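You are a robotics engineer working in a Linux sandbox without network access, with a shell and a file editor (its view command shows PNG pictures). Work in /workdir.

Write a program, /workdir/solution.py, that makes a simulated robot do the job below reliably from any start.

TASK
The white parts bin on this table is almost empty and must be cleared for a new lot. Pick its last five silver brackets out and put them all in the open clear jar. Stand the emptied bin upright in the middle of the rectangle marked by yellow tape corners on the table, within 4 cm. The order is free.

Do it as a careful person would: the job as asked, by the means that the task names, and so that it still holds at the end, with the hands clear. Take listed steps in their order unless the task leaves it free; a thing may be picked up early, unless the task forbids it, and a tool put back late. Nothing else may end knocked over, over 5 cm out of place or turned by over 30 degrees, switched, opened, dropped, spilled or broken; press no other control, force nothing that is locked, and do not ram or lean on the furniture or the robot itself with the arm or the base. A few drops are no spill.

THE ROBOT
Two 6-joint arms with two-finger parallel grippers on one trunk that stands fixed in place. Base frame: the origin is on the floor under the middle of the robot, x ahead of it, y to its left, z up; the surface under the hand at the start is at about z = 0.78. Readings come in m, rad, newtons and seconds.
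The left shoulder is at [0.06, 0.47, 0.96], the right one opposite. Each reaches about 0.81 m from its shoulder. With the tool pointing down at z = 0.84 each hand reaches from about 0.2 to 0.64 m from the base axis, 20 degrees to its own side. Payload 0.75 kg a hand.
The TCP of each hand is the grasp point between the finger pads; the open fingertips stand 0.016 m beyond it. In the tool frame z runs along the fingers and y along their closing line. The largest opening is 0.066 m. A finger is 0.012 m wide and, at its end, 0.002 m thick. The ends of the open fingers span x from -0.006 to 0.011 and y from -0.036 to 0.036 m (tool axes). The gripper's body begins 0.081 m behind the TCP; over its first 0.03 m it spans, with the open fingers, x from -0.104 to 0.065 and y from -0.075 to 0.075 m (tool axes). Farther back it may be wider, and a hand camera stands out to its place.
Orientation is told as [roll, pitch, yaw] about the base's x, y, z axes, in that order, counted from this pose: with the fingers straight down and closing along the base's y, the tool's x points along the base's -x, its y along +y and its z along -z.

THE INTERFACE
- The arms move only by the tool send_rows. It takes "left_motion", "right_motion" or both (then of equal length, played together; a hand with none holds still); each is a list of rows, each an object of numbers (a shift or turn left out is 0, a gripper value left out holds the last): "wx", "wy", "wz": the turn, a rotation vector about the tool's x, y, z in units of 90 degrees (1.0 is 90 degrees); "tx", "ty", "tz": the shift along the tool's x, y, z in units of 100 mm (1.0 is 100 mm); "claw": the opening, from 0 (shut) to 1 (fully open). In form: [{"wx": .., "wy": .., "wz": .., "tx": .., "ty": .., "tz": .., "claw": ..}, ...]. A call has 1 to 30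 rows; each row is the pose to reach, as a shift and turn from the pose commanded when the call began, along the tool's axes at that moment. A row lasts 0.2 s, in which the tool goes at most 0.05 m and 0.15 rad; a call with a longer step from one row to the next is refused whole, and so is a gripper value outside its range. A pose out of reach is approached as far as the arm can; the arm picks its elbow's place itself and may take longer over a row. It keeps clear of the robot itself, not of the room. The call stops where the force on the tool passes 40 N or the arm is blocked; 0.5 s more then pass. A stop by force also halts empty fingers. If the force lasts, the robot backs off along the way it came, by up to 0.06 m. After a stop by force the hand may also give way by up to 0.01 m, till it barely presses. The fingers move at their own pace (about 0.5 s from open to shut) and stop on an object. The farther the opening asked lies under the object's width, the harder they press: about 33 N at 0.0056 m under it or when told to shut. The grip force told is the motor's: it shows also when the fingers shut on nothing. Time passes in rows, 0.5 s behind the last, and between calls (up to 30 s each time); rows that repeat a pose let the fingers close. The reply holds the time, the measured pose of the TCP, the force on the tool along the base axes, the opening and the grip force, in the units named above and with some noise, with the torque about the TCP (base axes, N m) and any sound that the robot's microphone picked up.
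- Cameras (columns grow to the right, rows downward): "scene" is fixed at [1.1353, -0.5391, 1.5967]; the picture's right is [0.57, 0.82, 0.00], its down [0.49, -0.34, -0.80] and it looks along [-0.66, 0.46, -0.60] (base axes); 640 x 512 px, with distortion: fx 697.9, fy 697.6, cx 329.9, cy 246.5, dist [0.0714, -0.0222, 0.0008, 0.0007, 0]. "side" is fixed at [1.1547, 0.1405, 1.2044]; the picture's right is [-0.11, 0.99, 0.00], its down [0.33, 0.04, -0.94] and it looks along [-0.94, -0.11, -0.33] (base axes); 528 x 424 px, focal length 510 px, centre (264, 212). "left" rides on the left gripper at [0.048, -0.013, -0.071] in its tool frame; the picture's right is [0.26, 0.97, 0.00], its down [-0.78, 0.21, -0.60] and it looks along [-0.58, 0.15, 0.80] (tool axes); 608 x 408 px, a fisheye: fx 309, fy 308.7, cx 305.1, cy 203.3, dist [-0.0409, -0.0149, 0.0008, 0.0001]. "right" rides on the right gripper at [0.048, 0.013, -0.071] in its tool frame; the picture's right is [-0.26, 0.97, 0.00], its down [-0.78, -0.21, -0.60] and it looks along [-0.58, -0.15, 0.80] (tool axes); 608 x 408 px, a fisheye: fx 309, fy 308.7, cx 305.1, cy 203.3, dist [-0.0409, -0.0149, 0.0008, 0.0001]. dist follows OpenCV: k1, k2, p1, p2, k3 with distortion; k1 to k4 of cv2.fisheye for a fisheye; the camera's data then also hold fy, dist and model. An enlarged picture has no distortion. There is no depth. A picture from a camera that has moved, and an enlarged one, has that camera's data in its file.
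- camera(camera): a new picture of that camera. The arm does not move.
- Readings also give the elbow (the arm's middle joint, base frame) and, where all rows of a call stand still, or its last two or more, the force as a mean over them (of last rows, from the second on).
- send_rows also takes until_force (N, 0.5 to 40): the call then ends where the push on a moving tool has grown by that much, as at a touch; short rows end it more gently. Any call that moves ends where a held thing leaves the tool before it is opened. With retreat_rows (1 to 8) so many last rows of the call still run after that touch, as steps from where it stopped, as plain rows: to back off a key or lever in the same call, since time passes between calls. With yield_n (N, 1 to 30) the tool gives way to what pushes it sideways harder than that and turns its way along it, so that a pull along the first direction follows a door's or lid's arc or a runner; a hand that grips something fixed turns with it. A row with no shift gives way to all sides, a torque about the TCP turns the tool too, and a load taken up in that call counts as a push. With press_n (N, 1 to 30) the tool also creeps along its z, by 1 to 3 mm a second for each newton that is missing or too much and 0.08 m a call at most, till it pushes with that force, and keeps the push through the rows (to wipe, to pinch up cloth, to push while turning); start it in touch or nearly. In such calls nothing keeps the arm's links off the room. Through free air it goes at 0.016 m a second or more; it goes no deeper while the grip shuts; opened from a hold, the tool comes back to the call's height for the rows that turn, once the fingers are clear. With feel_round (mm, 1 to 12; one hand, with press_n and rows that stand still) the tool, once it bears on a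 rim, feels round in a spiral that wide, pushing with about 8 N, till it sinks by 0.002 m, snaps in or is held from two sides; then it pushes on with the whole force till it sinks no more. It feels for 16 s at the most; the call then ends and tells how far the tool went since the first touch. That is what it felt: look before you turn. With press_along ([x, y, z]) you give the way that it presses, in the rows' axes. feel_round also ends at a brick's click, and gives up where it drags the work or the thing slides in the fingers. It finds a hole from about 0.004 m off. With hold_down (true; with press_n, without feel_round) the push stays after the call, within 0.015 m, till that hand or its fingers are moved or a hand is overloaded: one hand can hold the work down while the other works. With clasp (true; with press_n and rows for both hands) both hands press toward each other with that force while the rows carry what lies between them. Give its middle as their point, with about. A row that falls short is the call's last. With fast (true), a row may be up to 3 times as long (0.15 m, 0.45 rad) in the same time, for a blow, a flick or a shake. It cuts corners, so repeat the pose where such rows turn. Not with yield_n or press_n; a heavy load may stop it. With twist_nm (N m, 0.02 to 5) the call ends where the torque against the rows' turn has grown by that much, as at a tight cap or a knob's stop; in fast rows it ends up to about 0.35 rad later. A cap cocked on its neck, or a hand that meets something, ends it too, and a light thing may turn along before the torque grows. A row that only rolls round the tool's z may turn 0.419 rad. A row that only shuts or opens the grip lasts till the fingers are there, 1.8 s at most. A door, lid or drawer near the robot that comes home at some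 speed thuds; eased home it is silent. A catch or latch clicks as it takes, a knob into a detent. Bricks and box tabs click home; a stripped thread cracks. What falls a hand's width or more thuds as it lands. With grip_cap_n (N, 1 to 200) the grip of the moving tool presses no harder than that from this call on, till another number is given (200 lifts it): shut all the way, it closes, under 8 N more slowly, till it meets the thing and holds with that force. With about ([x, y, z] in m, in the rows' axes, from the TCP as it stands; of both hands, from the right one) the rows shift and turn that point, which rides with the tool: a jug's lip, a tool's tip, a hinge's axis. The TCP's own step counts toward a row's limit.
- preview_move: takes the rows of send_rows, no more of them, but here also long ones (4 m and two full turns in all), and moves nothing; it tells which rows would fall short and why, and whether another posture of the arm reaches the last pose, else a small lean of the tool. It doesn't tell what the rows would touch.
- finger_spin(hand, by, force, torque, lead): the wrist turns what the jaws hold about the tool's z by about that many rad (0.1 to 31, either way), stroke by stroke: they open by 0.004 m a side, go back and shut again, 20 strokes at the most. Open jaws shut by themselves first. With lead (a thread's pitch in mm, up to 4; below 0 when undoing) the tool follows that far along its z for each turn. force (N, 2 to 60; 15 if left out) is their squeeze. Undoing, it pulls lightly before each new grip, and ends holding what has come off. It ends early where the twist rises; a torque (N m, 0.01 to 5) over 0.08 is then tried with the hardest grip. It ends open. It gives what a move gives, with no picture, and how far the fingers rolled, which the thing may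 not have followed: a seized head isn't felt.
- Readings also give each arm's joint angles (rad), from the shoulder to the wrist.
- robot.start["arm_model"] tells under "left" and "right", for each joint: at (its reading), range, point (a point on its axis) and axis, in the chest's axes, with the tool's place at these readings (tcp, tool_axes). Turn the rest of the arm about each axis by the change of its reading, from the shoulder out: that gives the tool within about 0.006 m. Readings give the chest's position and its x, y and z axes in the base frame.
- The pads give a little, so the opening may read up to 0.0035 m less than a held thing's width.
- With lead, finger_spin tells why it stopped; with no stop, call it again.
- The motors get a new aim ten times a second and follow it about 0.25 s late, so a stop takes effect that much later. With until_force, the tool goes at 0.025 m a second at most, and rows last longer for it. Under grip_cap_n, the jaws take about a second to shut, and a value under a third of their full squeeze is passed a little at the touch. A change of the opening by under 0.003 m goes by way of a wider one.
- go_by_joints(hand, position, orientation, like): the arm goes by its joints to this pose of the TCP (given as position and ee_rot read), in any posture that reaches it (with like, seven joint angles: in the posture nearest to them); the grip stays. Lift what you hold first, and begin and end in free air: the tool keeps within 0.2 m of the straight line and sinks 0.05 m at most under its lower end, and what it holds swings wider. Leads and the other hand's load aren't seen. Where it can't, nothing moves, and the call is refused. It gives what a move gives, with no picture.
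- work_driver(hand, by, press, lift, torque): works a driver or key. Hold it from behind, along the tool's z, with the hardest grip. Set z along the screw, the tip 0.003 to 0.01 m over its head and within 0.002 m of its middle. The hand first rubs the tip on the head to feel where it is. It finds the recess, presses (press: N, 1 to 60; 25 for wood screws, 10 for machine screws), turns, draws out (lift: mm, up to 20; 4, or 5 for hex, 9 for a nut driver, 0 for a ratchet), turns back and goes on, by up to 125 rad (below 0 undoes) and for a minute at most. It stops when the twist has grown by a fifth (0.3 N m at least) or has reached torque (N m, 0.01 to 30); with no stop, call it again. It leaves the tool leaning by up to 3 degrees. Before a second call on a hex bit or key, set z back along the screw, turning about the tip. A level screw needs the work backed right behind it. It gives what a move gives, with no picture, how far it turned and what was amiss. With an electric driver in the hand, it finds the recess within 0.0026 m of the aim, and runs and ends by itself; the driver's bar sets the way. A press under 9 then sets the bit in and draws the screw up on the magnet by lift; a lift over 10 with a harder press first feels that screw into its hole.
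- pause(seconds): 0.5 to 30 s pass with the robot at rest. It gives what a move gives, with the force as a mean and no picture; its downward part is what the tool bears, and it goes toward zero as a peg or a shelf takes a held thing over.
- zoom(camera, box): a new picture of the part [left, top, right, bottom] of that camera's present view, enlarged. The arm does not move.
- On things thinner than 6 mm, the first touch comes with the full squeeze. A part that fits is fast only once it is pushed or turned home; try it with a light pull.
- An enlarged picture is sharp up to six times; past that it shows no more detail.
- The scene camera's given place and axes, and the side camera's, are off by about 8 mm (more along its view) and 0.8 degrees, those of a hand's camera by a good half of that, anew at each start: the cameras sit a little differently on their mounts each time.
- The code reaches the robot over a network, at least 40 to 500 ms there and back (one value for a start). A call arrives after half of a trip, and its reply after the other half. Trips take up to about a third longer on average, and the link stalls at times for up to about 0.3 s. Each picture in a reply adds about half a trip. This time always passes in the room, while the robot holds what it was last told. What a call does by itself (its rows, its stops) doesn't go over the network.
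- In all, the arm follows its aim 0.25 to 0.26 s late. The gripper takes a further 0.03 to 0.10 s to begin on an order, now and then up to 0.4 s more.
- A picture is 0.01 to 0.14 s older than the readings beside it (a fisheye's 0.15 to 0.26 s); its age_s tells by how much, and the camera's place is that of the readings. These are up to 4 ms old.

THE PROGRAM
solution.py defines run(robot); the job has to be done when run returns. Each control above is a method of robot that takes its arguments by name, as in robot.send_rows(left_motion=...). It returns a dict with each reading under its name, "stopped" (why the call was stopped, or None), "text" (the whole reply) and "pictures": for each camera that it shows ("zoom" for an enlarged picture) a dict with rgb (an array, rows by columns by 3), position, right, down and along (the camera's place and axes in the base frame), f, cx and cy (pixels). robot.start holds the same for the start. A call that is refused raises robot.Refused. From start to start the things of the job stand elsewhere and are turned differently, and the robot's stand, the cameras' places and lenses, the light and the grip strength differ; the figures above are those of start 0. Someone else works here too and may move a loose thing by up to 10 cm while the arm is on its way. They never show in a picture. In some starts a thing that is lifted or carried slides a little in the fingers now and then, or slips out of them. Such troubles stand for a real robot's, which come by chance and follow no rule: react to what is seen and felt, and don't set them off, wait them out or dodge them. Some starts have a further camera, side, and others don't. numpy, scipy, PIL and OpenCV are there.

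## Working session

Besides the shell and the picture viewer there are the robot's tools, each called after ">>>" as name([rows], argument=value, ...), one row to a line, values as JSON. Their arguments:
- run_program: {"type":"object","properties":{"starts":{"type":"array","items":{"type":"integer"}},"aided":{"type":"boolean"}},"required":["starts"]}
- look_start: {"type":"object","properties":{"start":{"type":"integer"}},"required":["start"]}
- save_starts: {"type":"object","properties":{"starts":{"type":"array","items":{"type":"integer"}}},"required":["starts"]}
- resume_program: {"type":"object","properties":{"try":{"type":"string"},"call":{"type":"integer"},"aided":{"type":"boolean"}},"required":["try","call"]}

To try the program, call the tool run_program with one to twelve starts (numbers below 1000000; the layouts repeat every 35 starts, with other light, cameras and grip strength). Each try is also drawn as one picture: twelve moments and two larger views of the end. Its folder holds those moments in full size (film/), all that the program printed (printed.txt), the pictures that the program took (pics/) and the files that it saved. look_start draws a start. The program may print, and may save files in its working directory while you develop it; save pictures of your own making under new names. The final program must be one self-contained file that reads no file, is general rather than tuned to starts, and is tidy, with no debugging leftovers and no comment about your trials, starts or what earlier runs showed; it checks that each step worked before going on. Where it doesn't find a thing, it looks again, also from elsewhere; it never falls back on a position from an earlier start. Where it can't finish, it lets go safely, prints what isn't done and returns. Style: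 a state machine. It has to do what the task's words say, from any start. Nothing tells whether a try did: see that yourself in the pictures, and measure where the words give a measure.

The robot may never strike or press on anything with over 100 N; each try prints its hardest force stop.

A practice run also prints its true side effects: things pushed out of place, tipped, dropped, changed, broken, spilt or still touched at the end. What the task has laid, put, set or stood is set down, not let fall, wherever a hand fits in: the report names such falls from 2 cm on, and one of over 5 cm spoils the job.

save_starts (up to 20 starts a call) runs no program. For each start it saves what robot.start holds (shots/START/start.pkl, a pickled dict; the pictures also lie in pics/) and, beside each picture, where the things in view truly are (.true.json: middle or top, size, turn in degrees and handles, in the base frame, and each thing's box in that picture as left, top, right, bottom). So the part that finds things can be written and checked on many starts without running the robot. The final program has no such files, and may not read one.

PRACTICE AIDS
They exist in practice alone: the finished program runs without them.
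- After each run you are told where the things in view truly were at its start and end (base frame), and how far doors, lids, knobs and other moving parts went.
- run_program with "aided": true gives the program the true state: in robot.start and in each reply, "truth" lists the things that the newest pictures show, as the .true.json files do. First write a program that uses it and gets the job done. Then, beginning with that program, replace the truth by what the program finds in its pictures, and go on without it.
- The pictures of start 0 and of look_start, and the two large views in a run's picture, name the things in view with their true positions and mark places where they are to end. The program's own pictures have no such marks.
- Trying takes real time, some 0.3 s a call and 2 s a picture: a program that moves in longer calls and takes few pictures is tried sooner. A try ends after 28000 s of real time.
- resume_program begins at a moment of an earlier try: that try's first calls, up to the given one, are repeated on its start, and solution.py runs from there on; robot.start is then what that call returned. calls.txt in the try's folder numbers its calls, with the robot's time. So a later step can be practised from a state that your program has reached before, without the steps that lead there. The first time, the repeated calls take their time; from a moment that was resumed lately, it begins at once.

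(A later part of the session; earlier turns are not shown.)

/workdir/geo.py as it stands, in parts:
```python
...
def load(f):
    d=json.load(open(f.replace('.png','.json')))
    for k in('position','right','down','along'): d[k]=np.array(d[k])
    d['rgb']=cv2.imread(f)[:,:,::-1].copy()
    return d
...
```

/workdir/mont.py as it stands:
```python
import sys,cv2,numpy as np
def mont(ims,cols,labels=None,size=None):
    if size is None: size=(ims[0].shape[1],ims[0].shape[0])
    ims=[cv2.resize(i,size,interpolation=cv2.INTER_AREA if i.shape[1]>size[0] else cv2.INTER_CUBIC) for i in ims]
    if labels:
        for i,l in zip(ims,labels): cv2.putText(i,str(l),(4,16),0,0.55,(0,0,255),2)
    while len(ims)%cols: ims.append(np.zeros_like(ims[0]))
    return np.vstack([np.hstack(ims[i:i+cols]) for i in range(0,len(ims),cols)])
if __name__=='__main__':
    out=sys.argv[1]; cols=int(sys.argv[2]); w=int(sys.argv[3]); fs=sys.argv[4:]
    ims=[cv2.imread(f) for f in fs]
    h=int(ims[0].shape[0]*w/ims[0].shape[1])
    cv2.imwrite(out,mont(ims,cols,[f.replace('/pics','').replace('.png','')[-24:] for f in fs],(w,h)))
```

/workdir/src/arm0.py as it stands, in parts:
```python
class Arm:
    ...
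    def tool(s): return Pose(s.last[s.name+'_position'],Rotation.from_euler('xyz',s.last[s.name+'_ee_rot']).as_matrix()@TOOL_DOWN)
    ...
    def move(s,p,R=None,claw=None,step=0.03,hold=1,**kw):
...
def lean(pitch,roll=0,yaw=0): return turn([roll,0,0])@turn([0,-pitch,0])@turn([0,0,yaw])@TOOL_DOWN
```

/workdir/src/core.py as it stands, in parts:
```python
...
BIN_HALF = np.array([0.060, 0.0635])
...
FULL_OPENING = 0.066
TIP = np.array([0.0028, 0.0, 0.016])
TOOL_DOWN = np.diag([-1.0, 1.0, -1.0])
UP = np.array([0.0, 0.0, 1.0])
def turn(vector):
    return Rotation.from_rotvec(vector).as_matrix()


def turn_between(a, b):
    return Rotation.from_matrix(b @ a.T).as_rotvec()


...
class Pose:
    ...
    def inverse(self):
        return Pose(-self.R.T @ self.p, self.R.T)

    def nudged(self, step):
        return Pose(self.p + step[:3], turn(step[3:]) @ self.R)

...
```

```bash
cd /workdir && python3 -c "
import pickle,pprint
s=pickle.load(open('shots/0/start.pkl','rb'))
print(s.keys())
pprint.pprint(s['arm_model'],width=200)
"; grep -n "out of reach" runs/008_start0/printed.txt | cut -c150-700; head -c 1500 runs/008_start0/calls.txt; python3 -c "
import json
d=json.load(open('/workdir/shots/0/pics/000_scene.true.json'))
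for t in d['things']: print(t)" | cut -c1-330
```

```text
dict_keys(['stopped', 'text', 'time', 'left_position', 'left_ee_rot', 'left_wrist_force', 'left_torque', 'left_grip_width', 'left_grip_force', 'left_joint angles', 'left_elbow', 'right_position', 'right_ee_rot', 'right_wrist_force', 'right_torque', 'right_grip_width', 'right_grip_force', 'right_joint angles', 'right_elbow', 'chest position', 'chest axes', 'pictures', 'arm_model'])
{'left': {'at': [0.6812, 0.02025, 0.0, 1.58266, -0.00035, 1.5502, 0.68033],
          'axis': [[0.0, 0.0, -1.0], [0.6297, 0.7768, 0.0], [0.0, 0.0, 0.0], [0.6297, 0.7768, 0.0], [-0.7764, 0.6294, 0.0321], [0.6297, 0.7768, 0.0004], [0.0087, -0.0075, 0.9999]],
          'point': [[0.06, 0.47, -0.048], [0.06, 0.47, 0.0], [0.06, 0.47, 0.0], [0.111, 0.4287, 0.2987], [0.2662, 0.3028, 0.2923], [0.3439, 0.2399, 0.2891], [0.343, 0.2407, 0.1844]],
          'range': [[-3.05433, 3.05433], [-1.81514, 1.22173], [0.0, 0.0], [0.03491, 3.10669], [-3.05433, 3.05433], [-1.8326, 2.19911], [-3.05433, 3.05433]],
          'slides': [False, False, False, False, False, False, False],
          'tcp': [0.3422, 0.2414, 0.0894],
          'tool_axes': [[-1.0, 0.0001, 0.0079], [0.0001, 1.0, 0.0075], [-0.0079, 0.0075, -0.9999]]},
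 'right': {'at': [1.06483, 0.40212, 0.0, 0.9074, 0.00192, 1.84377, 1.06291],
           'axis': [[0.0, 0.0, 1.0], [-0.8747, 0.4847, 0.0], [0.0, 0.0, 0.0], [-0.8747, 0.4847, 0.0], [0.4682, 0.845, 0.2583], [-0.8749, 0.4843, 0.0019], [-0.0074, -0.0093, -0.9999]],
           'point': [[0.06, -0.47, -0.0481], [0.06, -0.47, 0.0], [0.06, -0.47, 0.0], [0.1435, -0.3194, 0.2528], [0.2371, -0.1504, 0.3044], [0.2839, -0.0659, 0.3303], [0.2832, -0.0669, 0.2255]],
           'range': [[-3.05433, 3.05433], [-1.81514, 1.22173], [0.0, 0.0], [0.03491, 3.10669], [-3.05433, 3.05433], [-1.8326, 2.19911], [-3.05433, 3.05433]],
           'slides': [False, False, False, False, False, False, False],
           'tcp': [0.2825, -0.0678, 0.1305],
           'tool_axes': [[-1.0, -0.0017, 0.0066], [-0.0017, 1.0, -0.0093], [-0.0066, -0.0093, -0.9999]]}}
d as far as the arm can: row 6 (row 6: the arm can't take that pose from this posture; short by 0.008 m and 0.07 rad)"]
1 2.5 s send_rows
2 4.8 s send_rows
3 6.4 s send_rows
4 7.5 s send_rows
5 8.4 s send_rows
6 9.9 s send_rows
7 12.5 s pause
8 13.8 s send_rows
9 15.1 s send_rows
10 16.4 s send_rows
11 16.6 s zoom
12 20.4 s pause
13 22.2 s send_rows
14 23.7 s send_rows
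15 25.2 s send_rows
16 26.4 s send_rows
17 28.1 s send_rows
18 29.4 s send_rows
19 30.3 s send_rows
20 31.8 s send_rows
21 34.5 s pause
22 35.8 s send_rows
23 37.1 s send_rows
24 38.6 s send_rows
25 38.8 s zoom
26 41.2 s send_rows
27 42.7 s send_rows
28 44.2 s send_rows
29 45.9 s send_rows
30 47.0 s send_rows
31 47.9 s send_rows
32 49.3 s send_rows
33 52.0 s pause
34 53.3 s send_rows
35 54.6 s send_rows
36 55.9 s send_rows
37 56.2 s zoom
38 58.6 s send_rows
39 60.1 s send_rows
40 62.0 s send_rows
41 64.0 s send_rows
42 65.3 s send_rows
43 66.2 s send_rows
44 67.7 s send_rows
45 70.3 s pause
46 71.6 s send_rows
47 72.9 s send_rows
48 74.3 s send_rows
49 74.6 s zoom
50 78.3 s pause
51 80.3 s send_rows
52 82.2 s send_rows
53 84.4 s send_rows
54 85.8 s send_rows
55 87.8 s send_rows
56 88.8 s send_rows
57 89.7 s send_rows
58 91.6 s send_rows
59 94.3 s pause
60 95.6 s send_rows
61 97.3 s send_rows
62 99.0 s send_rows
63 99.1 s zoom
64 100.7 s send_rows
65 102.2 s send_rows
{'name': 'steel bracket', 'centre': [0.398, 0.1, 0.824], 'size': [0.034, 0.014, 0.009], 'yaw': 0.0, 'tilt': 0, 'foot_top_z': [0.82, 0.829], 'box': [386, 268, 403, 277]}
{'name': 'sample jar', 'centre': [0.398, -0.031, 0.821], 'size': [0.076, 0.076, 0.083], 'yaw': 178.0, 'tilt': 0, 'foot_top_z': [0.78, 0.863], 'box': [313, 271, 357, 332]}
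{'name': 'steel bracket', 'centre': [0.398, 0.127, 0.824], 'size': [0.034, 0.014, 0.009], 'yaw': 0.0, 'tilt': 0, 'foot_top_z': [0.82, 0.829], 'box': [398, 262, 415, 271]}
{'name': 'steel bracket', 'centre': [0.398, 0.073, 0.824], 'size': [0.034, 0.014, 0.009], 'yaw': 0.0, 'tilt': 0, 'foot_top_z': [0.82, 0.829], 'box': [374, 273, 391, 283]}
{'name': 'steel bracket', 'centre': [0.442, 0.118, 0.824], 'size': [0.034, 0.014, 0.009], 'yaw': 0.0, 'tilt': 0, 'foot_top_z': [0.82, 0.829], 'box': [409, 276, 428, 286]}
{'name': 'steel bracket', 'centre': [0.442, 0.082, 0.824], 'size': [0.034, 0.014, 0.009], 'yaw': 0.0, 'tilt': 0, 'foot_top_z': [0.82, 0.829], 'box': [394, 284, 411, 294]}
{'name': 'white parts bin', 'centre': [0.42, 0.1, 0.813], 'size': [0.127, 0.12, 0.066], 'yaw': -90.0, 'tilt': 0, 'foot_top_z': [0.78, 0.846], 'box': [354, 241, 454, 330]}
{'name': 'yellow tape marks', 'top': [0.578, 0.02, 0.78], 'size': [0.19, 0.112], 'yaw': -90.0}
{'name': 'jar lid', 'centre': [0.4, -0.15, 0.787], 'size': [0.065, 0.064, 0.015], 'yaw': -90.0, 'tilt': 0, 'foot_top_z': [0.78, 0.795], 'box': [256, 327, 296, 362]}
{'name': 'rusty bracket', 'centre': [0.65, 0.315, 0.784], 'size': [0.034, 0.014, 0.009], 'yaw': -127.0, 'tilt': 22, 'foot_top_z': [0.774, 0.794], 'box': [574, 318, 597, 327]}
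{'name': 'pocket tray', 'centre': [0.582, 0.48, 0.784], 'size': [0.156, 0.1, 0.009], 'yaw': -90.0, 'tilt': 0, 'foot_top_z': [0.78, 0.789], 'box': [565, 240, 666, 299]}
```

```bash
cd /workdir && cat > probe7.py <<'EOF'
def quiet_move(A,p,R=None,claw=None,step=0.03,hold=1,**kw):
    import io,contextlib
    with contextlib.redirect_stdout(io.StringIO()): A.move(p,R,claw=claw,step=step,hold=hold,**kw)
    if A.last['stopped'] or 'out of reach' in A.last['text']:
        print('   !!',A.last['stopped'],[l[:200] for l in A.last['text'].split('\n') if 'reach' in l]); A.cmd=A.tool
def descend(A,tip,R,n=3):
    for i in range(n):
        e=np.array(tip)-A.tool(TIP)
        if abs(e[2])<0.0015: break
        quiet_move(A,A.cmd.p+e*[1,1,0.8 if e[2]<-0.006 else 1],R,hold=0,step=0.01)
def show(A,tag=''):
    B=[t for t in A.last['truth'] if t['name']=='white parts bin'][0]
    if tag: print(' ',tag,B['centre'],B['yaw'],'tilt',B['tilt'],B['foot_top_z'],'tip',A.tool(TIP).round(4),'w',A.width,A.last['left_grip_force'],'fz',A.last['left_wrist_force'][2],'q6',A.last['left_joint angles'][5])
    return Pose(B['centre'][:2]+[0.78],turn([0,0,np.radians(B['yaw']+90)]))
def run(robot):
    np.set_printoptions(suppress=True,linewidth=200)
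    L=Arm(robot,'left');Rr=Arm(robot,'right')
    quiet_move(Rr,[0.3,-0.3,1.05],TOOL_DOWN)
    L.last=robot.camera(camera='scene')
    for pitch,roll,dz in [(.35,.5,.039),(.35,.62,.039),(.35,.62,.048),(.2,.75,.045),(0,.65,.048),(.55,.4,.040),(.55,.55,.048)]:
        print('=== ',pitch,roll,dz)
        B=show(L); R=B.R@lean(pitch,-roll); g=B([0,0.0545+(dz-.04)*.25,dz]); a=B.R@turn([-roll,0,0])@UP
        quiet_move(L,g+a*0.05-R@TIP,R,claw=0.45); descend(L,g,R); quiet_move(L,L.cmd.p,claw=0,hold=2); show(L,'grip')
        w=L.width; c=L.cmd.p.copy()
        for i,d in enumerate([0.03,0.012,0.012,0.01]):
            quiet_move(L,L.cmd.p+[0,0,d],step=0.01,hold=0); show(L,'lift')
            if L.width<w-0.005: break
        else:
            quiet_move(L,L.cmd.p+[0.04,0.01,0],step=0.01,hold=0); show(L,'fwd ')
            quiet_move(L,L.cmd.p+[-0.04,0,0],step=0.01,hold=0); show(L,'back')
        quiet_move(L,[L.cmd.p[0],L.cmd.p[1],c[2]+0.004],step=0.01,hold=0); show(L,'down')
        quiet_move(L,L.cmd.p,claw=0.45,hold=2); quiet_move(L,L.cmd.p+a*0.08)
EOF
cat src/core.py src/arm0.py probe7.py > solution.py
```

```text
(no output)
```

>>> run_program(starts=[1], aided=true)

```text
start 1: the program ran to its end; ended at 102 s after 71 calls; force stops 0; side effects: none; picture: runs/009_start1/film.png
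truly, at the start (base frame, m): steel bracket middle [0.398, 0.05, 0.824], turned 0.0 degrees; sample jar middle [0.394, -0.101, 0.821], turned -115.0 degrees; steel bracket middle [0.398, 0.077, 0.824], turned 0.0 degrees; steel bracket middle [0.398, 0.023, 0.824], turned 0.0 degrees; steel bracket middle [0.442, 0.068, 0.824], turned 0.0 degrees; steel bracket middle [0.442, 0.032, 0.824], turned 0.0 degrees; white parts bin middle [0.42, 0.05, 0.813], turned -90.0 degrees; yellow tape marks top [0.578, -0.03, 0.78], turned -90.0 degrees; jar lid middle [0.4, -0.2, 0.787], turned -90.0 degrees; rusty bracket middle [0.65, 0.265, 0.784], turned -127.0 degrees
truly, at the end (base frame, m): steel bracket middle [0.363, 0.044, 0.824], turned -13.0 degrees; sample jar middle [0.394, -0.101, 0.821], turned -115.0 degrees; steel bracket middle [0.363, 0.058, 0.828], turned -4.0 degrees; steel bracket middle [0.359, 0.023, 0.824], turned -15.0 degrees; steel bracket middle [0.406, 0.048, 0.824], turned -26.0 degrees; steel bracket middle [0.4, 0.025, 0.824], turned -11.0 degrees; white parts bin middle [0.381, 0.042, 0.813], turned -101.0 degrees; yellow tape marks top [0.578, -0.03, 0.78], turned -90.0 degrees; jar lid middle [0.4, -0.2, 0.787], turned -90.0 degrees; rusty bracket middle [0.65, 0.265, 0.784], turned -127.0 degrees; pocket tray middle [0.582, 0.43, 0.784], turned -90.0 degrees; black bracket middle [0.705, 0.315, 0.784], turned -65.0 degrees; lamp head middle [0.665, -0.433, 1.235], turned to 45.0 degrees (shut -30.0, open 45.0); yellow zinc bracket middle [0.785, 0.32, 0.784], turned -20.0 degrees
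truly, parts that move: lamp head turns from -30 (shut) to 45 (open) degrees: 45 at the start, 45 to 45 on the way, 45 at the end; left cupboard right door turns from 0 (shut) to 100 (open) degrees: 0 at the start, 0 to 0 on the way, 0 at the end
[0.4023 0.1335 0.8382] w 0.0126 20.6 fz -9.5 q6 0.314
  down [0.401, 0.066, 0.813] -98.0 tilt 0 [0.78, 0.846] tip [0.4101 0.1254 0.8447] w 0.0085 20.6 fz 14.7 q6 0.297
===  0.2 0.75 0.045
  grip [0.401, 0.066, 0.814] -98.0 tilt 1 [0.78, 0.847] tip [0.4106 0.1197 0.8256] w 0.0224 20.6 fz 7.3 q6 0.585
  lift [0.399, 0.062, 0.813] -97.0 tilt 0 [0.78, 0.846] tip [0.4074 0.1218 0.8449] w 0.0081 14.8 fz -6.5 q6 0.604
   !! stopped in row 1 (left hand): the held thing left the tool; the commanded pose is now the measured one []
  down [0.398, 0.059, 0.813] -97.0 tilt 0 [0.78, 0.846] tip [0.4085 0.1213 0.8492] w 0.0 16.5 fz 0.2 q6 0.604
===  0 0.65 0.048
  grip [0.398, 0.059, 0.813] -98.0 tilt 0 [0.78, 0.846] tip [0.4051 0.1128 0.8286] w 0.0173 20.9 fz 5.2 q6 0.789
  lift [0.396, 0.055, 0.813] -99.0 tilt 0 [0.78, 0.846] tip [0.4064 0.1164 0.8478] w 0.0 3.2 fz -3.9 q6 0.831
   !! stopped in row 1 (left hand): the held thing left the tool; the commanded pose is now the measured one []
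  down [0.396, 0.055, 0.813] -99.0 tilt 0 [0.78, 0.846] tip [0.4065 0.1165 0.848 ] w 0.0 16.5 fz 0.7 q6 0.831
===  0.55 0.4 0.04
  grip [0.396, 0.053, 0.813] -99.0 tilt 0 [0.78, 0.846] tip [0.4054 0.1057 0.8219] w 0.019 21.0 fz 6.2 q6 0.098
  lift [0.391, 0.06, 0.814] -98.0 tilt 1 [0.78, 0.848] tip [0.3993 0.1123 0.8245] w 0.0185 21.3 fz -12.8 q6 0.161
  lift [0.391, 0.06, 0.818] -98.0 tilt 5 [0.78, 0.856] tip [0.399  0.1126 0.8358] w 0.017 21.5 fz -16.0 q6 0.194
  lift [0.388, 0.063, 0.822] -100.0 tilt 8 [0.78, 0.863] tip [0.3979 0.1143 0.8434] w 0.017 21.1 fz -18.4 q6 0.23
  lift [0.389, 0.058, 0.819] -100.0 tilt 6 [0.78, 0.858] tip [0.4001 0.1123 0.8575] w 0.0081 20.7 fz -13.1 q6 0.26
   !! stopped in row 1 (left hand): the held thing left the tool; the commanded pose is now the measured one []
  down [0.388, 0.048, 0.813] -100.0 tilt 0 [0.78, 0.846] tip [0.4028 0.109  0.8676] w 0.0 16.3 fz -1.4 q6 0.255
===  0.55 0.55 0.048
  grip [0.388, 0.048, 0.813] -100.0 tilt 0 [0.78, 0.846] tip [0.3985 0.1034 0.828 ] w 0.0169 21.3 fz 5.5 q6 0.084
  lift [0.384, 0.05, 0.813] -99.0 tilt 0 [0.78, 0.846] tip [0.3941 0.1059 0.8347] w 0.014 20.7 fz -7.0 q6 0.044
  lift [0.382, 0.047, 0.813] -100.0 tilt 0 [0.78, 0.846] tip [0.3931 0.1061 0.8495] w 0.0065 20.8 fz -3.8 q6 0.063
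   !! stopped in row 1 (left hand): the held thing left the tool; the commanded pose is now the measured one []
  down [0.381, 0.042, 0.813] -101.0 tilt 0 [0.78, 0.846] tip [0.3941 0.1044 0.8545] w 0.0002 16.0 fz -0.4 q6 0.066
```

```bash
cd /workdir && head -22 runs/009_start1/printed.txt | cut -c1-200
```

```text
===  0.35 0.5 0.039
  grip [0.42, 0.05, 0.813] -90.0 tilt 0 [0.78, 0.846] tip [0.4212 0.1033 0.8203] w 0.0199 20.7 fz 4.3 q6 0.227
  lift [0.415, 0.054, 0.813] -91.0 tilt 0 [0.78, 0.846] tip [0.4163 0.1082 0.8243] w 0.0175 20.9 fz -14.4 q6 0.302
  lift [0.413, 0.056, 0.816] -91.0 tilt 2 [0.78, 0.851] tip [0.4143 0.1097 0.8307] w 0.0174 21.1 fz -18.3 q6 0.335
  lift [0.414, 0.057, 0.82] -89.0 tilt 7 [0.78, 0.861] tip [0.414  0.1101 0.8406] w 0.0181 21.3 fz -17.4 q6 0.367
  lift [0.415, 0.058, 0.826] -88.0 tilt 10 [0.782, 0.869] tip [0.414  0.1095 0.8495] w 0.0185 20.4 fz -18.4 q6 0.394
   !! stopped in row 2 (left hand): the held thing left the tool; the commanded pose is now the measured one []
  fwd  [0.415, 0.043, 0.813] -91.0 tilt 0 [0.78, 0.846] tip [0.4215 0.1048 0.8667] w 0.0 17.1 fz 1.1 q6 0.4
  back [0.415, 0.043, 0.813] -91.0 tilt 0 [0.78, 0.846] tip [0.3806 0.1068 0.8559] w 0.0 16.8 fz -5.2 q6 0.34
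  down [0.417, 0.042, 0.813] -91.0 tilt 0 [0.78, 0.846] tip [0.3891 0.0963 0.8484] w 0.0 16.6 fz 21.6 q6 0.204
===  0.35 0.62 0.039
  grip [0.404, 0.081, 0.814] -95.0 tilt 1 [0.78, 0.847] tip [0.4096 0.1353 0.8197] w 0.0219 21.1 fz 6.6 q6 0.3
  lift [0.401, 0.085, 0.814] -94.0 tilt 1 [0.78, 0.847] tip [0.4052 0.1396 0.8249] w 0.0188 21.0 fz -13.5 q6 0.314
  lift [0.4, 0.083, 0.813] -94.0 tilt 0 [0.78, 0.846] tip [0.404  0.1399 0.8344] w 0.0142 17.6 fz -14.4 q6 0.332
   !! stopped in row 2 (left hand): the held thing left the tool; the commanded pose is now the measured one []
  down [0.401, 0.074, 0.813] -95.0 tilt 0 [0.78, 0.846] tip [0.4096 0.1367 0.8511] w 0.0 16.1 fz -0.3 q6 0.332
===  0.35 0.62 0.048
  grip [0.401, 0.073, 0.813] -95.0 tilt 0 [0.78, 0.846] tip [0.406  0.1287 0.8284] w 0.0178 21.3 fz 6.3 q6 0.291
  lift [0.398, 0.076, 0.813] -94.0 tilt 0 [0.78, 0.846] tip [0.4023 0.1335 0.8382] w 0.0126 20.6 fz -9.5 q6 0.314
  down [0.401, 0.066, 0.813] -98.0 tilt 0 [0.78, 0.846] tip [0.4101 0.1254 0.8447] w 0.0085 20.6 fz 14.7 q6 0.297
===  0.2 0.75 0.045
  grip [0.401, 0.066, 0.814] -98.0 tilt 1 [0.78, 0.847] tip [0.4106 0.1197 0.8256] w 0.0224 20.6 fz 7.3 q6 0.585
```

```bash
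cd /workdir && cat > src/arm.py <<'EOF'


def leaning(heading, pitch, roll=0.0):
    """Tool axes: turned to the heading, the fingertips tipped ahead by pitch and to the left by roll."""
    return turn(heading * UP) @ turn([roll, 0, 0]) @ turn([0, -pitch, 0]) @ TOOL_DOWN


class Arm:
    """One arm. Its poses are those of the point between the fingertips."""

    def __init__(self, robot, side):
        self.robot, self.side, self.reply = robot, side, robot.start
        self.shoulder = np.array(robot.start["chest position"]) + robot.start["arm_model"][side]["point"][1]
        self.command = self.hand

    @property
    def hand(self):
        axes = Rotation.from_euler("xyz", self.reply[self.side + "_ee_rot"]).as_matrix() @ TOOL_DOWN
        return Pose(self.reply[self.side + "_position"], axes) @ Pose(TIP)

    @property
    def width(self):
        return self.reply[self.side + "_grip_width"]

    def stretch(self, pose):
        return np.linalg.norm(pose(WRIST) - self.shoulder)

    def move(self, *goals, opening=None, step=0.04, rest=0, **options):
        """Commands straight lines through the goals; tells whether they ran without a stop."""
        path, start = [], self.command
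        for goal in goals:
            change = np.r_[goal.p - start.p, turn_between(start.R, goal.R)]
            count = int(np.ceil(max(np.linalg.norm(change[:3]) / step, np.linalg.norm(change[3:]) / 0.13, 0.1)))
            path += [start.nudged(change * (i + 1) / count) for i in range(count)]
            start = goal
        path += [start] * rest
        for first in range(0, len(path), 30):
            origin, rows = (self.command @ Pose(-TIP)).inverse(), []
            for pose in path[first:first + 30]:
                local = origin @ pose @ Pose(-TIP)
                values = np.r_[local.p * 10, Rotation.from_matrix(local.R).as_rotvec() / (np.pi / 2)]
                rows.append(dict(zip(("tx", "ty", "tz", "wx", "wy", "wz"), values.tolist())))
                if opening is not None:
                    rows[-1]["claw"] = opening / FULL_OPENING
            self.reply = self.robot.send_rows(**{self.side + "_motion": rows}, **options)
            self.command = pose
            if self.reply["stopped"] or "out of reach" in self.reply["text"]:
                self.command = self.hand
                return False
        return True
EOF
cat >> src/core.py <<'EOF'
WRIST = np.array([-0.0028, 0.0, -0.216])
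EOF
cat > probe8.py <<'EOF'
class Spy:
    def __init__(s,r): s.r=r; s.start=r.start; s.T=r.start['truth']; s.n=0; s.tag=''; s.old=s.pos(s.T)
    def pos(s,T): return [(t['name'],np.array(t['centre']),t['yaw'],t['tilt']) for t in T if t['name'] in('steel bracket','sample jar','white parts bin','jar lid')]
    def __getattr__(s,k):
        def f(**kw):
            r=getattr(s.r,k)(**kw); s.n+=1; s.T=r['truth']; new=s.pos(s.T); tip=np.array(r['left_position'])
            for n,c,y,t in new:
                d=min([np.linalg.norm(c-c0) for n0,c0,_,_ in s.old if n0==n] or [0])
                if d>0.004 and not(n=='steel bracket' and (np.linalg.norm(c-tip)<0.025 or s.tag in('release','push'))) and not(n=='white parts bin' and s.tag=='push'): print('  MOVED',s.n,s.tag,n,c,y,t,round(d,3),'tcp',tip)
            s.old=new
            if r['stopped'] or 'reach' in r['text'] or 'heard' in r['text']: print('  !!',s.n,s.tag,r['stopped'],[l[:160] for l in r['text'].split('\n') if 'reach' in l or 'heard' in l])
            return r
        return f
    def get(s,n): return [t for t in s.T if t['name']==n]
def descend(A,goal,n=3,tol=0.0015):
    for i in range(n):
        e=goal.p-A.hand.p
        if abs(e[2])<tol: break
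        A.move(Pose(A.command.p+e*[1,1,0.8 if e[2]<-0.012 else 1],goal.R),step=0.015)
def up(A,z): return Pose([*A.command.p[:2],z],A.command.R)
def run(robot):
    np.set_printoptions(suppress=True,linewidth=200,precision=4)
    S=Spy(robot); L=Arm(S,'left'); Rr=Arm(S,'right')
    print('cams',list(robot.start['pictures']))
    Rr.move(Pose([0.3,-0.33,1.05],TOOL_DOWN)); S.camera(camera='scene')
    def binpose():
        B=S.get('white parts bin')[0]; return Pose(B['centre'][:2]+[0.78],turn([0,0,np.radians((B['yaw']+45)%90-45)]))
    for k in range(8):
        j=np.array(S.get('sample jar')[0]['centre'])
        def left(): return [t for t in S.get('steel bracket') if np.linalg.norm(np.array(t['centre'])[:2]-j[:2])>0.036]
        if not left(): break
        for rep in range(2):
            t=left()[0]; c=np.array(t['centre']); c[2]=t['foot_top_z'][0]+0.0015; R=leaning(np.radians((t['yaw']+90)%180-90),0.15)
            S.tag='hover'; L.move(up(L,max(0.92,L.command.p[2])),Pose([c[0],c[1],0.91],R),Pose([c[0],c[1],0.86],R),opening=0.025)
            if np.linalg.norm(np.array(left()[0]['centre'])-t['centre'])<0.003: break
        S.tag='descend'; descend(L,Pose(c,R)); S.tag='close'; L.move(opening=0,rest=2); w=L.width
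        j=np.array(S.get('sample jar')[0]['centre']); d=j-L.shoulder; az=np.arctan2(d[1],d[0])
        for pitch in np.arange(0.1,0.9,0.05):
            G=Pose([j[0]+0.003*np.cos(az),j[1]+0.003*np.sin(az),0.858],leaning(az,pitch))
            if L.stretch(G)<0.565: break
        S.tag='carry'; L.move(up(L,0.92),Pose(G.p+[0,0,0.06],G.R),Pose(G.p+[0,0,0.03],G.R))
        S.tag='lower'; descend(L,G,2,0.003)
        held=[t for t in S.get('steel bracket') if np.linalg.norm(np.array(t['centre'])-L.hand.p)<0.03]
        print('pick',k,w,L.width,L.reply['left_grip_force'],'pitch',round(pitch,2),[(L.hand.inverse()(t['centre'])*1000).round(0) for t in held])
        S.tag='release'; L.move(opening=0.022,rest=2); S.tag='up'; L.move(up(L,0.93))
    T=[t for t in robot.start['truth'] if 'tape' in t['name']][0]['top']
    for heading in (0,-np.pi/2):
        u=turn(heading*UP)[:,0]; half=BIN_HALF[int(heading!=0)]
        for rep in range(2):
            B=binpose(); dist=(np.array(T)-B.p)@u
            R=leaning(heading,0.45,0 if heading==0 else 0.35)
            a=B.p-u*(half+0.02)+[0,0,0.026]
            S.tag='toward'; L.move(up(L,0.92),Pose([a[0],a[1],0.91],R),Pose([a[0],a[1],0.87],R),opening=0.066)
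            if np.linalg.norm(binpose().p-B.p)<0.004: break
        S.tag='behind'; descend(L,Pose(a,R),3,0.003); S.tag='push'
        end=a+u*(dist+0.02-0.004)
        for i in range(8):
            e=end-L.hand.p
            if e@u<0.002: break
            e-=u*max(0,e@u-0.05)
            L.move(Pose(L.command.p+e,R),step=0.008)
            B=S.get('white parts bin')[0]; print('  push',B['centre'],B['yaw'],B['tilt'],'tip',L.hand.p,'lag',((L.hand.p-L.command.p)*1000).round(0),L.reply['left_wrist_force'],round(L.stretch(L.hand),3))
        L.move(Pose(L.command.p-u*0.03,R),Pose(L.command.p-u*0.04+[0,0,0.12],R))
    print('END',binpose().p-T,np.degrees(binpose().yaw))
EOF
cat src/core.py src/arm.py probe8.py > solution.py
```

```text
(no output)
```

>>> run_program(starts=[2], aided=true)

```text
start 2: the program crashed; ended at 2 s after 2 calls; force stops 0; side effects: none; picture: runs/010_start2/film.png
truly, at the start (base frame, m): steel bracket middle [0.398, 0.05, 0.824], turned 0.0 degrees; sample jar middle [0.405, -0.076, 0.821], turned -100.0 degrees; steel bracket middle [0.398, 0.077, 0.824], turned 0.0 degrees; steel bracket middle [0.398, 0.023, 0.824], turned 0.0 degrees; steel bracket middle [0.442, 0.068, 0.824], turned 0.0 degrees; steel bracket middle [0.442, 0.032, 0.824], turned 0.0 degrees; white parts bin middle [0.42, 0.05, 0.813], turned -90.0 degrees; yellow tape marks top [0.578, -0.03, 0.78], turned -90.0 degrees; jar lid middle [0.4, -0.2, 0.787], turned -90.0 degrees; rusty bracket middle [0.65, 0.265, 0.784], turned -127.0 degrees
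truly, at the end (base frame, m): steel bracket middle [0.398, 0.05, 0.824], turned 0.0 degrees; sample jar middle [0.405, -0.076, 0.821], turned -100.0 degrees; steel bracket middle [0.398, 0.077, 0.824], turned 0.0 degrees; steel bracket middle [0.398, 0.023, 0.824], turned 0.0 degrees; steel bracket middle [0.442, 0.068, 0.824], turned 0.0 degrees; steel bracket middle [0.442, 0.032, 0.824], turned 0.0 degrees; white parts bin middle [0.42, 0.05, 0.813], turned -90.0 degrees; yellow tape marks top [0.578, -0.03, 0.78], turned -90.0 degrees; jar lid middle [0.4, -0.2, 0.787], turned -90.0 degrees; lamp head middle [0.665, -0.433, 1.235], turned to 45.0 degrees (shut -30.0, open 45.0); rusty bracket middle [0.65, 0.265, 0.784], turned -127.0 degrees; task lamp middle [0.646, -0.488, 0.982], turned -90.0 degrees
truly, parts that move: lamp head turns from -30 (shut) to 45 (open) degrees: 45 at the start, 45 to 45 on the way, 45 at the end
cams ['scene', 'right', 'left', 'side']
Traceback (most recent call last):
  File "solution.py", line 245, in run
    Rr.move(Pose([0.3,-0.33,1.05],TOOL_DOWN)); S.camera(camera='scene')
                                               ~~~~~~~~^^^^^^^^^^^^^^^^
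  File "solution.py", line 226, in f
    r=getattr(s.r,k)(**kw); s.n+=1; s.T=r['truth']; new=s.pos(s.T); tip=np.array(r['left_position'])
                                                                                 ~^^^^^^^^^^^^^^^^^
KeyError: 'left_position'
```

```bash
cd /workdir && sed -i "s/tip=np.array(r\['left_position'\])/tip=np.array(r.get('left_position',[0,0,0]))/; s/if r\['stopped'\] or 'reach' in r/if r.get('stopped') or 'reach' in r/" probe8.py && cat src/core.py src/arm.py probe8.py > solution.py
```

```text
(no output)
```

>>> run_program(starts=[2], aided=true)

```text
start 2: the program ran to its end; ended at 143 s after 96 calls; force stops 1, the hardest at 40 N; side effects: none; picture: runs/011_start2/film.png
truly, at the start (base frame, m): steel bracket middle [0.398, 0.05, 0.824], turned 0.0 degrees; sample jar middle [0.405, -0.076, 0.821], turned -100.0 degrees; steel bracket middle [0.398, 0.077, 0.824], turned 0.0 degrees; steel bracket middle [0.398, 0.023, 0.824], turned 0.0 degrees; steel bracket middle [0.442, 0.068, 0.824], turned 0.0 degrees; steel bracket middle [0.442, 0.032, 0.824], turned 0.0 degrees; white parts bin middle [0.42, 0.05, 0.813], turned -90.0 degrees; yellow tape marks top [0.578, -0.03, 0.78], turned -90.0 degrees; jar lid middle [0.4, -0.2, 0.787], turned -90.0 degrees; rusty bracket middle [0.65, 0.265, 0.784], turned -127.0 degrees
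truly, at the end (base frame, m): steel bracket middle [0.376, -0.07, 0.788], turned 133.0 degrees; sample jar middle [0.385, -0.083, 0.821], turned -114.0 degrees; steel bracket middle [0.392, -0.102, 0.789], turned 16.0 degrees; steel bracket middle [0.563, -0.072, 0.825], turned -3.0 degrees; steel bracket middle [0.597, -0.021, 0.824], turned -3.0 degrees; steel bracket middle [0.599, -0.055, 0.825], turned -4.0 degrees; white parts bin middle [0.575, -0.037, 0.813], turned -93.0 degrees; yellow tape marks top [0.578, -0.03, 0.78], turned -90.0 degrees; rusty bracket middle [0.65, 0.265, 0.784], turned -127.0 degrees; black bracket middle [0.705, 0.315, 0.784], turned -65.0 degrees; jar lid middle [0.4, -0.2, 0.787], turned -90.0 degrees; cable tie middle [0.687, -0.178, 0.782], turned 140.0 degrees; yellow zinc bracket middle [0.785, 0.32, 0.784], turned -20.0 degrees; pocket tray middle [0.582, 0.43, 0.784], turned -90.0 degrees; lamp head middle [0.665, -0.433, 1.235], turned to 45.0 degrees (shut -30.0, open 45.0); pass tray middle [0.7, 0.465, 0.794], turned -87.0 degrees
truly, parts that move: lamp head turns from -30 (shut) to 45 (open) degrees: 45 at the start, 45 to 45 on the way, 45 at the end; left cupboard right door turns from 0 (shut) to 100 (open) degrees: 0 at the start, 0 to 0 on the way, 0 at the end
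cams ['scene', 'right', 'left', 'side']
pick 0 0.0 0.0 25.9 pitch 0.5 []
  MOVED 17 close steel bracket [0.406 0.012 0.825] 0.0 24 0.012 tcp [0.4048 0.041  0.8451]
pick 1 0.0003 0.0003 23.2 pitch 0.45 []
pick 2 0.0 0.0 24.4 pitch 0.45 []
  MOVED 37 close steel bracket [0.446 0.029 0.824] 0.0 24 0.004 tcp [0.4085 0.0242 0.8449]
pick 3 0.0 0.0 23.6 pitch 0.45 []
  MOVED 47 close steel bracket [0.401 0.068 0.824] -1.0 0 0.006 tcp [0.4119 0.0234 0.8453]
  MOVED 47 close steel bracket [0.413 0.002 0.825] 0.0 24 0.006 tcp [0.4119 0.0234 0.8453]
  MOVED 47 close steel bracket [0.445 0.058 0.824] 0.0 0 0.007 tcp [0.4119 0.0234 0.8453]
  MOVED 47 close steel bracket [0.448 0.023 0.824] 0.0 24 0.006 tcp [0.4119 0.0234 0.8453]
  MOVED 47 close white parts bin [0.423 0.041 0.813] -90.0 0 0.006 tcp [0.4119 0.0234 0.8453]
pick 4 0.0122 0.0122 33.0 pitch 0.45 [array([-1., -7.,  7.])]
  MOVED 51 release sample jar [ 0.393 -0.082  0.821] -108.0 0 0.006 tcp [ 0.3945 -0.0754  0.8705]
pick 5 0.0 0.0 26.0 pitch 0.45 []
pick 6 0.0135 0.0135 33.1 pitch 0.45 [array([-2., -7.,  1.])]
  !! 74 descend stopped in row 2 (left hand): the force on the tool passed its limit at 40 N (the readings are from after the stop); the commanded pose is now the measured one []
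  MOVED 76 close steel bracket [0.416 0.006 0.825] 2.0 24 0.01 tcp [ 0.4165 -0.0081  0.8644]
  MOVED 76 close steel bracket [0.447 0.061 0.824] 1.0 0 0.009 tcp [ 0.4165 -0.0081  0.8644]
  MOVED 76 close steel bracket [0.45  0.026 0.825] 0.0 24 0.009 tcp [ 0.4165 -0.0081  0.8644]
  MOVED 76 close white parts bin [0.425 0.043 0.813] -89.0 0 0.009 tcp [ 0.4165 -0.0081  0.8644]
pick 7 0.0002 0.0002 25.5 pitch 0.45 []
  push [0.451, 0.042, 0.813] -94.0 0 tip [0.3879 0.0427 0.8   ] lag [-5. -3.  5.] [-12.7, 17.3, 1.9] 0.488
  push [0.501, 0.039, 0.813] -94.0 0 tip [0.438  0.0424 0.806 ] lag [-5. -4.  5.] [-15.0, 17.2, 1.9] 0.515
  push [0.551, 0.037, 0.813] -94.0 0 tip [0.4874 0.0434 0.8053] lag [-5. -3.  4.] [-18.3, 20.0, 1.5] 0.544
  push [0.578, 0.035, 0.813] -94.0 0 tip [0.5148 0.0414 0.8056] lag [-4. -5.  3.] [-20.8, 20.9, 0.9] 0.563
  push [0.577, 0.001, 0.813] -93.0 0 tip [0.5787 0.0762 0.7993] lag [3. 4. 3.] [-20.8, 16.4, 3.0] 0.543
  push [0.575, -0.037, 0.813] -93.0 0 tip [0.5774 0.0381 0.8058] lag [2. 4. 3.] [-22.4, 20.6, 1.5] 0.565
END [-0.003 -0.007  0.   ] -3.0000000000000004
```

```bash
cd /workdir && ls runs/005_start1/pics/*.png | tr '\n' ' '; python3 mont.py v/a.png 3 608 $(ls runs/005_start1/pics/*left.png | sed -n '3,5p') $(ls runs/005_start32/pics/*left.png | sed -n '3,5p') $(ls runs/005_start0/pics/*left.png | sed -n '3,5p'); cat probe3.py
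```

```text
runs/005_start1/pics/000_left.png runs/005_start1/pics/000_right.png runs/005_start1/pics/000_scene.png runs/005_start1/pics/000_side.png runs/005_start1/pics/003_left.png runs/005_start1/pics/006_left.png runs/005_start1/pics/008_left.png runs/005_start1/pics/010_left.png runs/005_start1/pics/013_left.png runs/005_start1/pics/015_left.png runs/005_start1/pics/017_left.png runs/005_start1/pics/020_left.png runs/005_start1/pics/022_left.png runs/005_start1/pics/024_left.png runs/005_start1/pics/027_left.png runs/005_start1/pics/029_left.png runs/005_start1/pics/031_left.png runs/005_start1/pics/034_left.png runs/005_start1/pics/036_left.png runs/005_start1/pics/039_left.png runs/005_start1/pics/041_left.png runs/005_start1/pics/044_left.png def run(robot):
    np.set_printoptions(suppress=True,linewidth=200)
    T={t['name']:t for t in robot.start['truth']}
    b=np.array(T['white parts bin']['centre']); b[2]=0.78
    L=Arm(robot,'left');Rr=Arm(robot,'right')
    Rr.move([0.3,-0.25,1.05],TOOL_DOWN)
    L.move([0.33,0.22,0.95],TOOL_DOWN); L.calibrate(L.raw())
    R=lean(0.2); k=0
    for dx,dy,z,R in [(0,0,.95,R),(0,0,.91,R),(0,0,.88,R),(-.02,0,.88,R),(-.02,.02,.88,R),(-.02,0,.88,R),(-.02,-.02,.88,R),(-.02,0,.88,R),(0,0,.88,R),(0,0,.86,R),(0,0,.88,R),(0,0,.88,lean(0.05)),(0,0,.88,lean(0.35)),(0,-.02,.88,lean(0.2,-0.2)),(0,0,.88,lean(0.2,0,0.5)),(0,0,.88,lean(0.2,0,-0.5)),(0,0,.88,R)]:
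        L.move([b[0]+dx,b[1]+dy,z],R,claw=0.4,hold=2)
        v=L.look(); pose,good,seen=search_bin(v,Pose(b))
        tip=v.tool(TIP); true_tip=pose.inverse()(tip)+b
        print('FIT',good.sum(),seen.sum(),'tip err',((true_tip-tip)*1000).round(1),'rot err',np.degrees(turn_between(pose.R,np.eye(3))).round(2),'cam dt',(v.dt*1000).round(1),L.last['left_joint angles'])
        if k in(0,3,9,14): draw(v,BIN_OUTLINE,pose,good,seen,f'dbg{k}.png')
        k+=1
```

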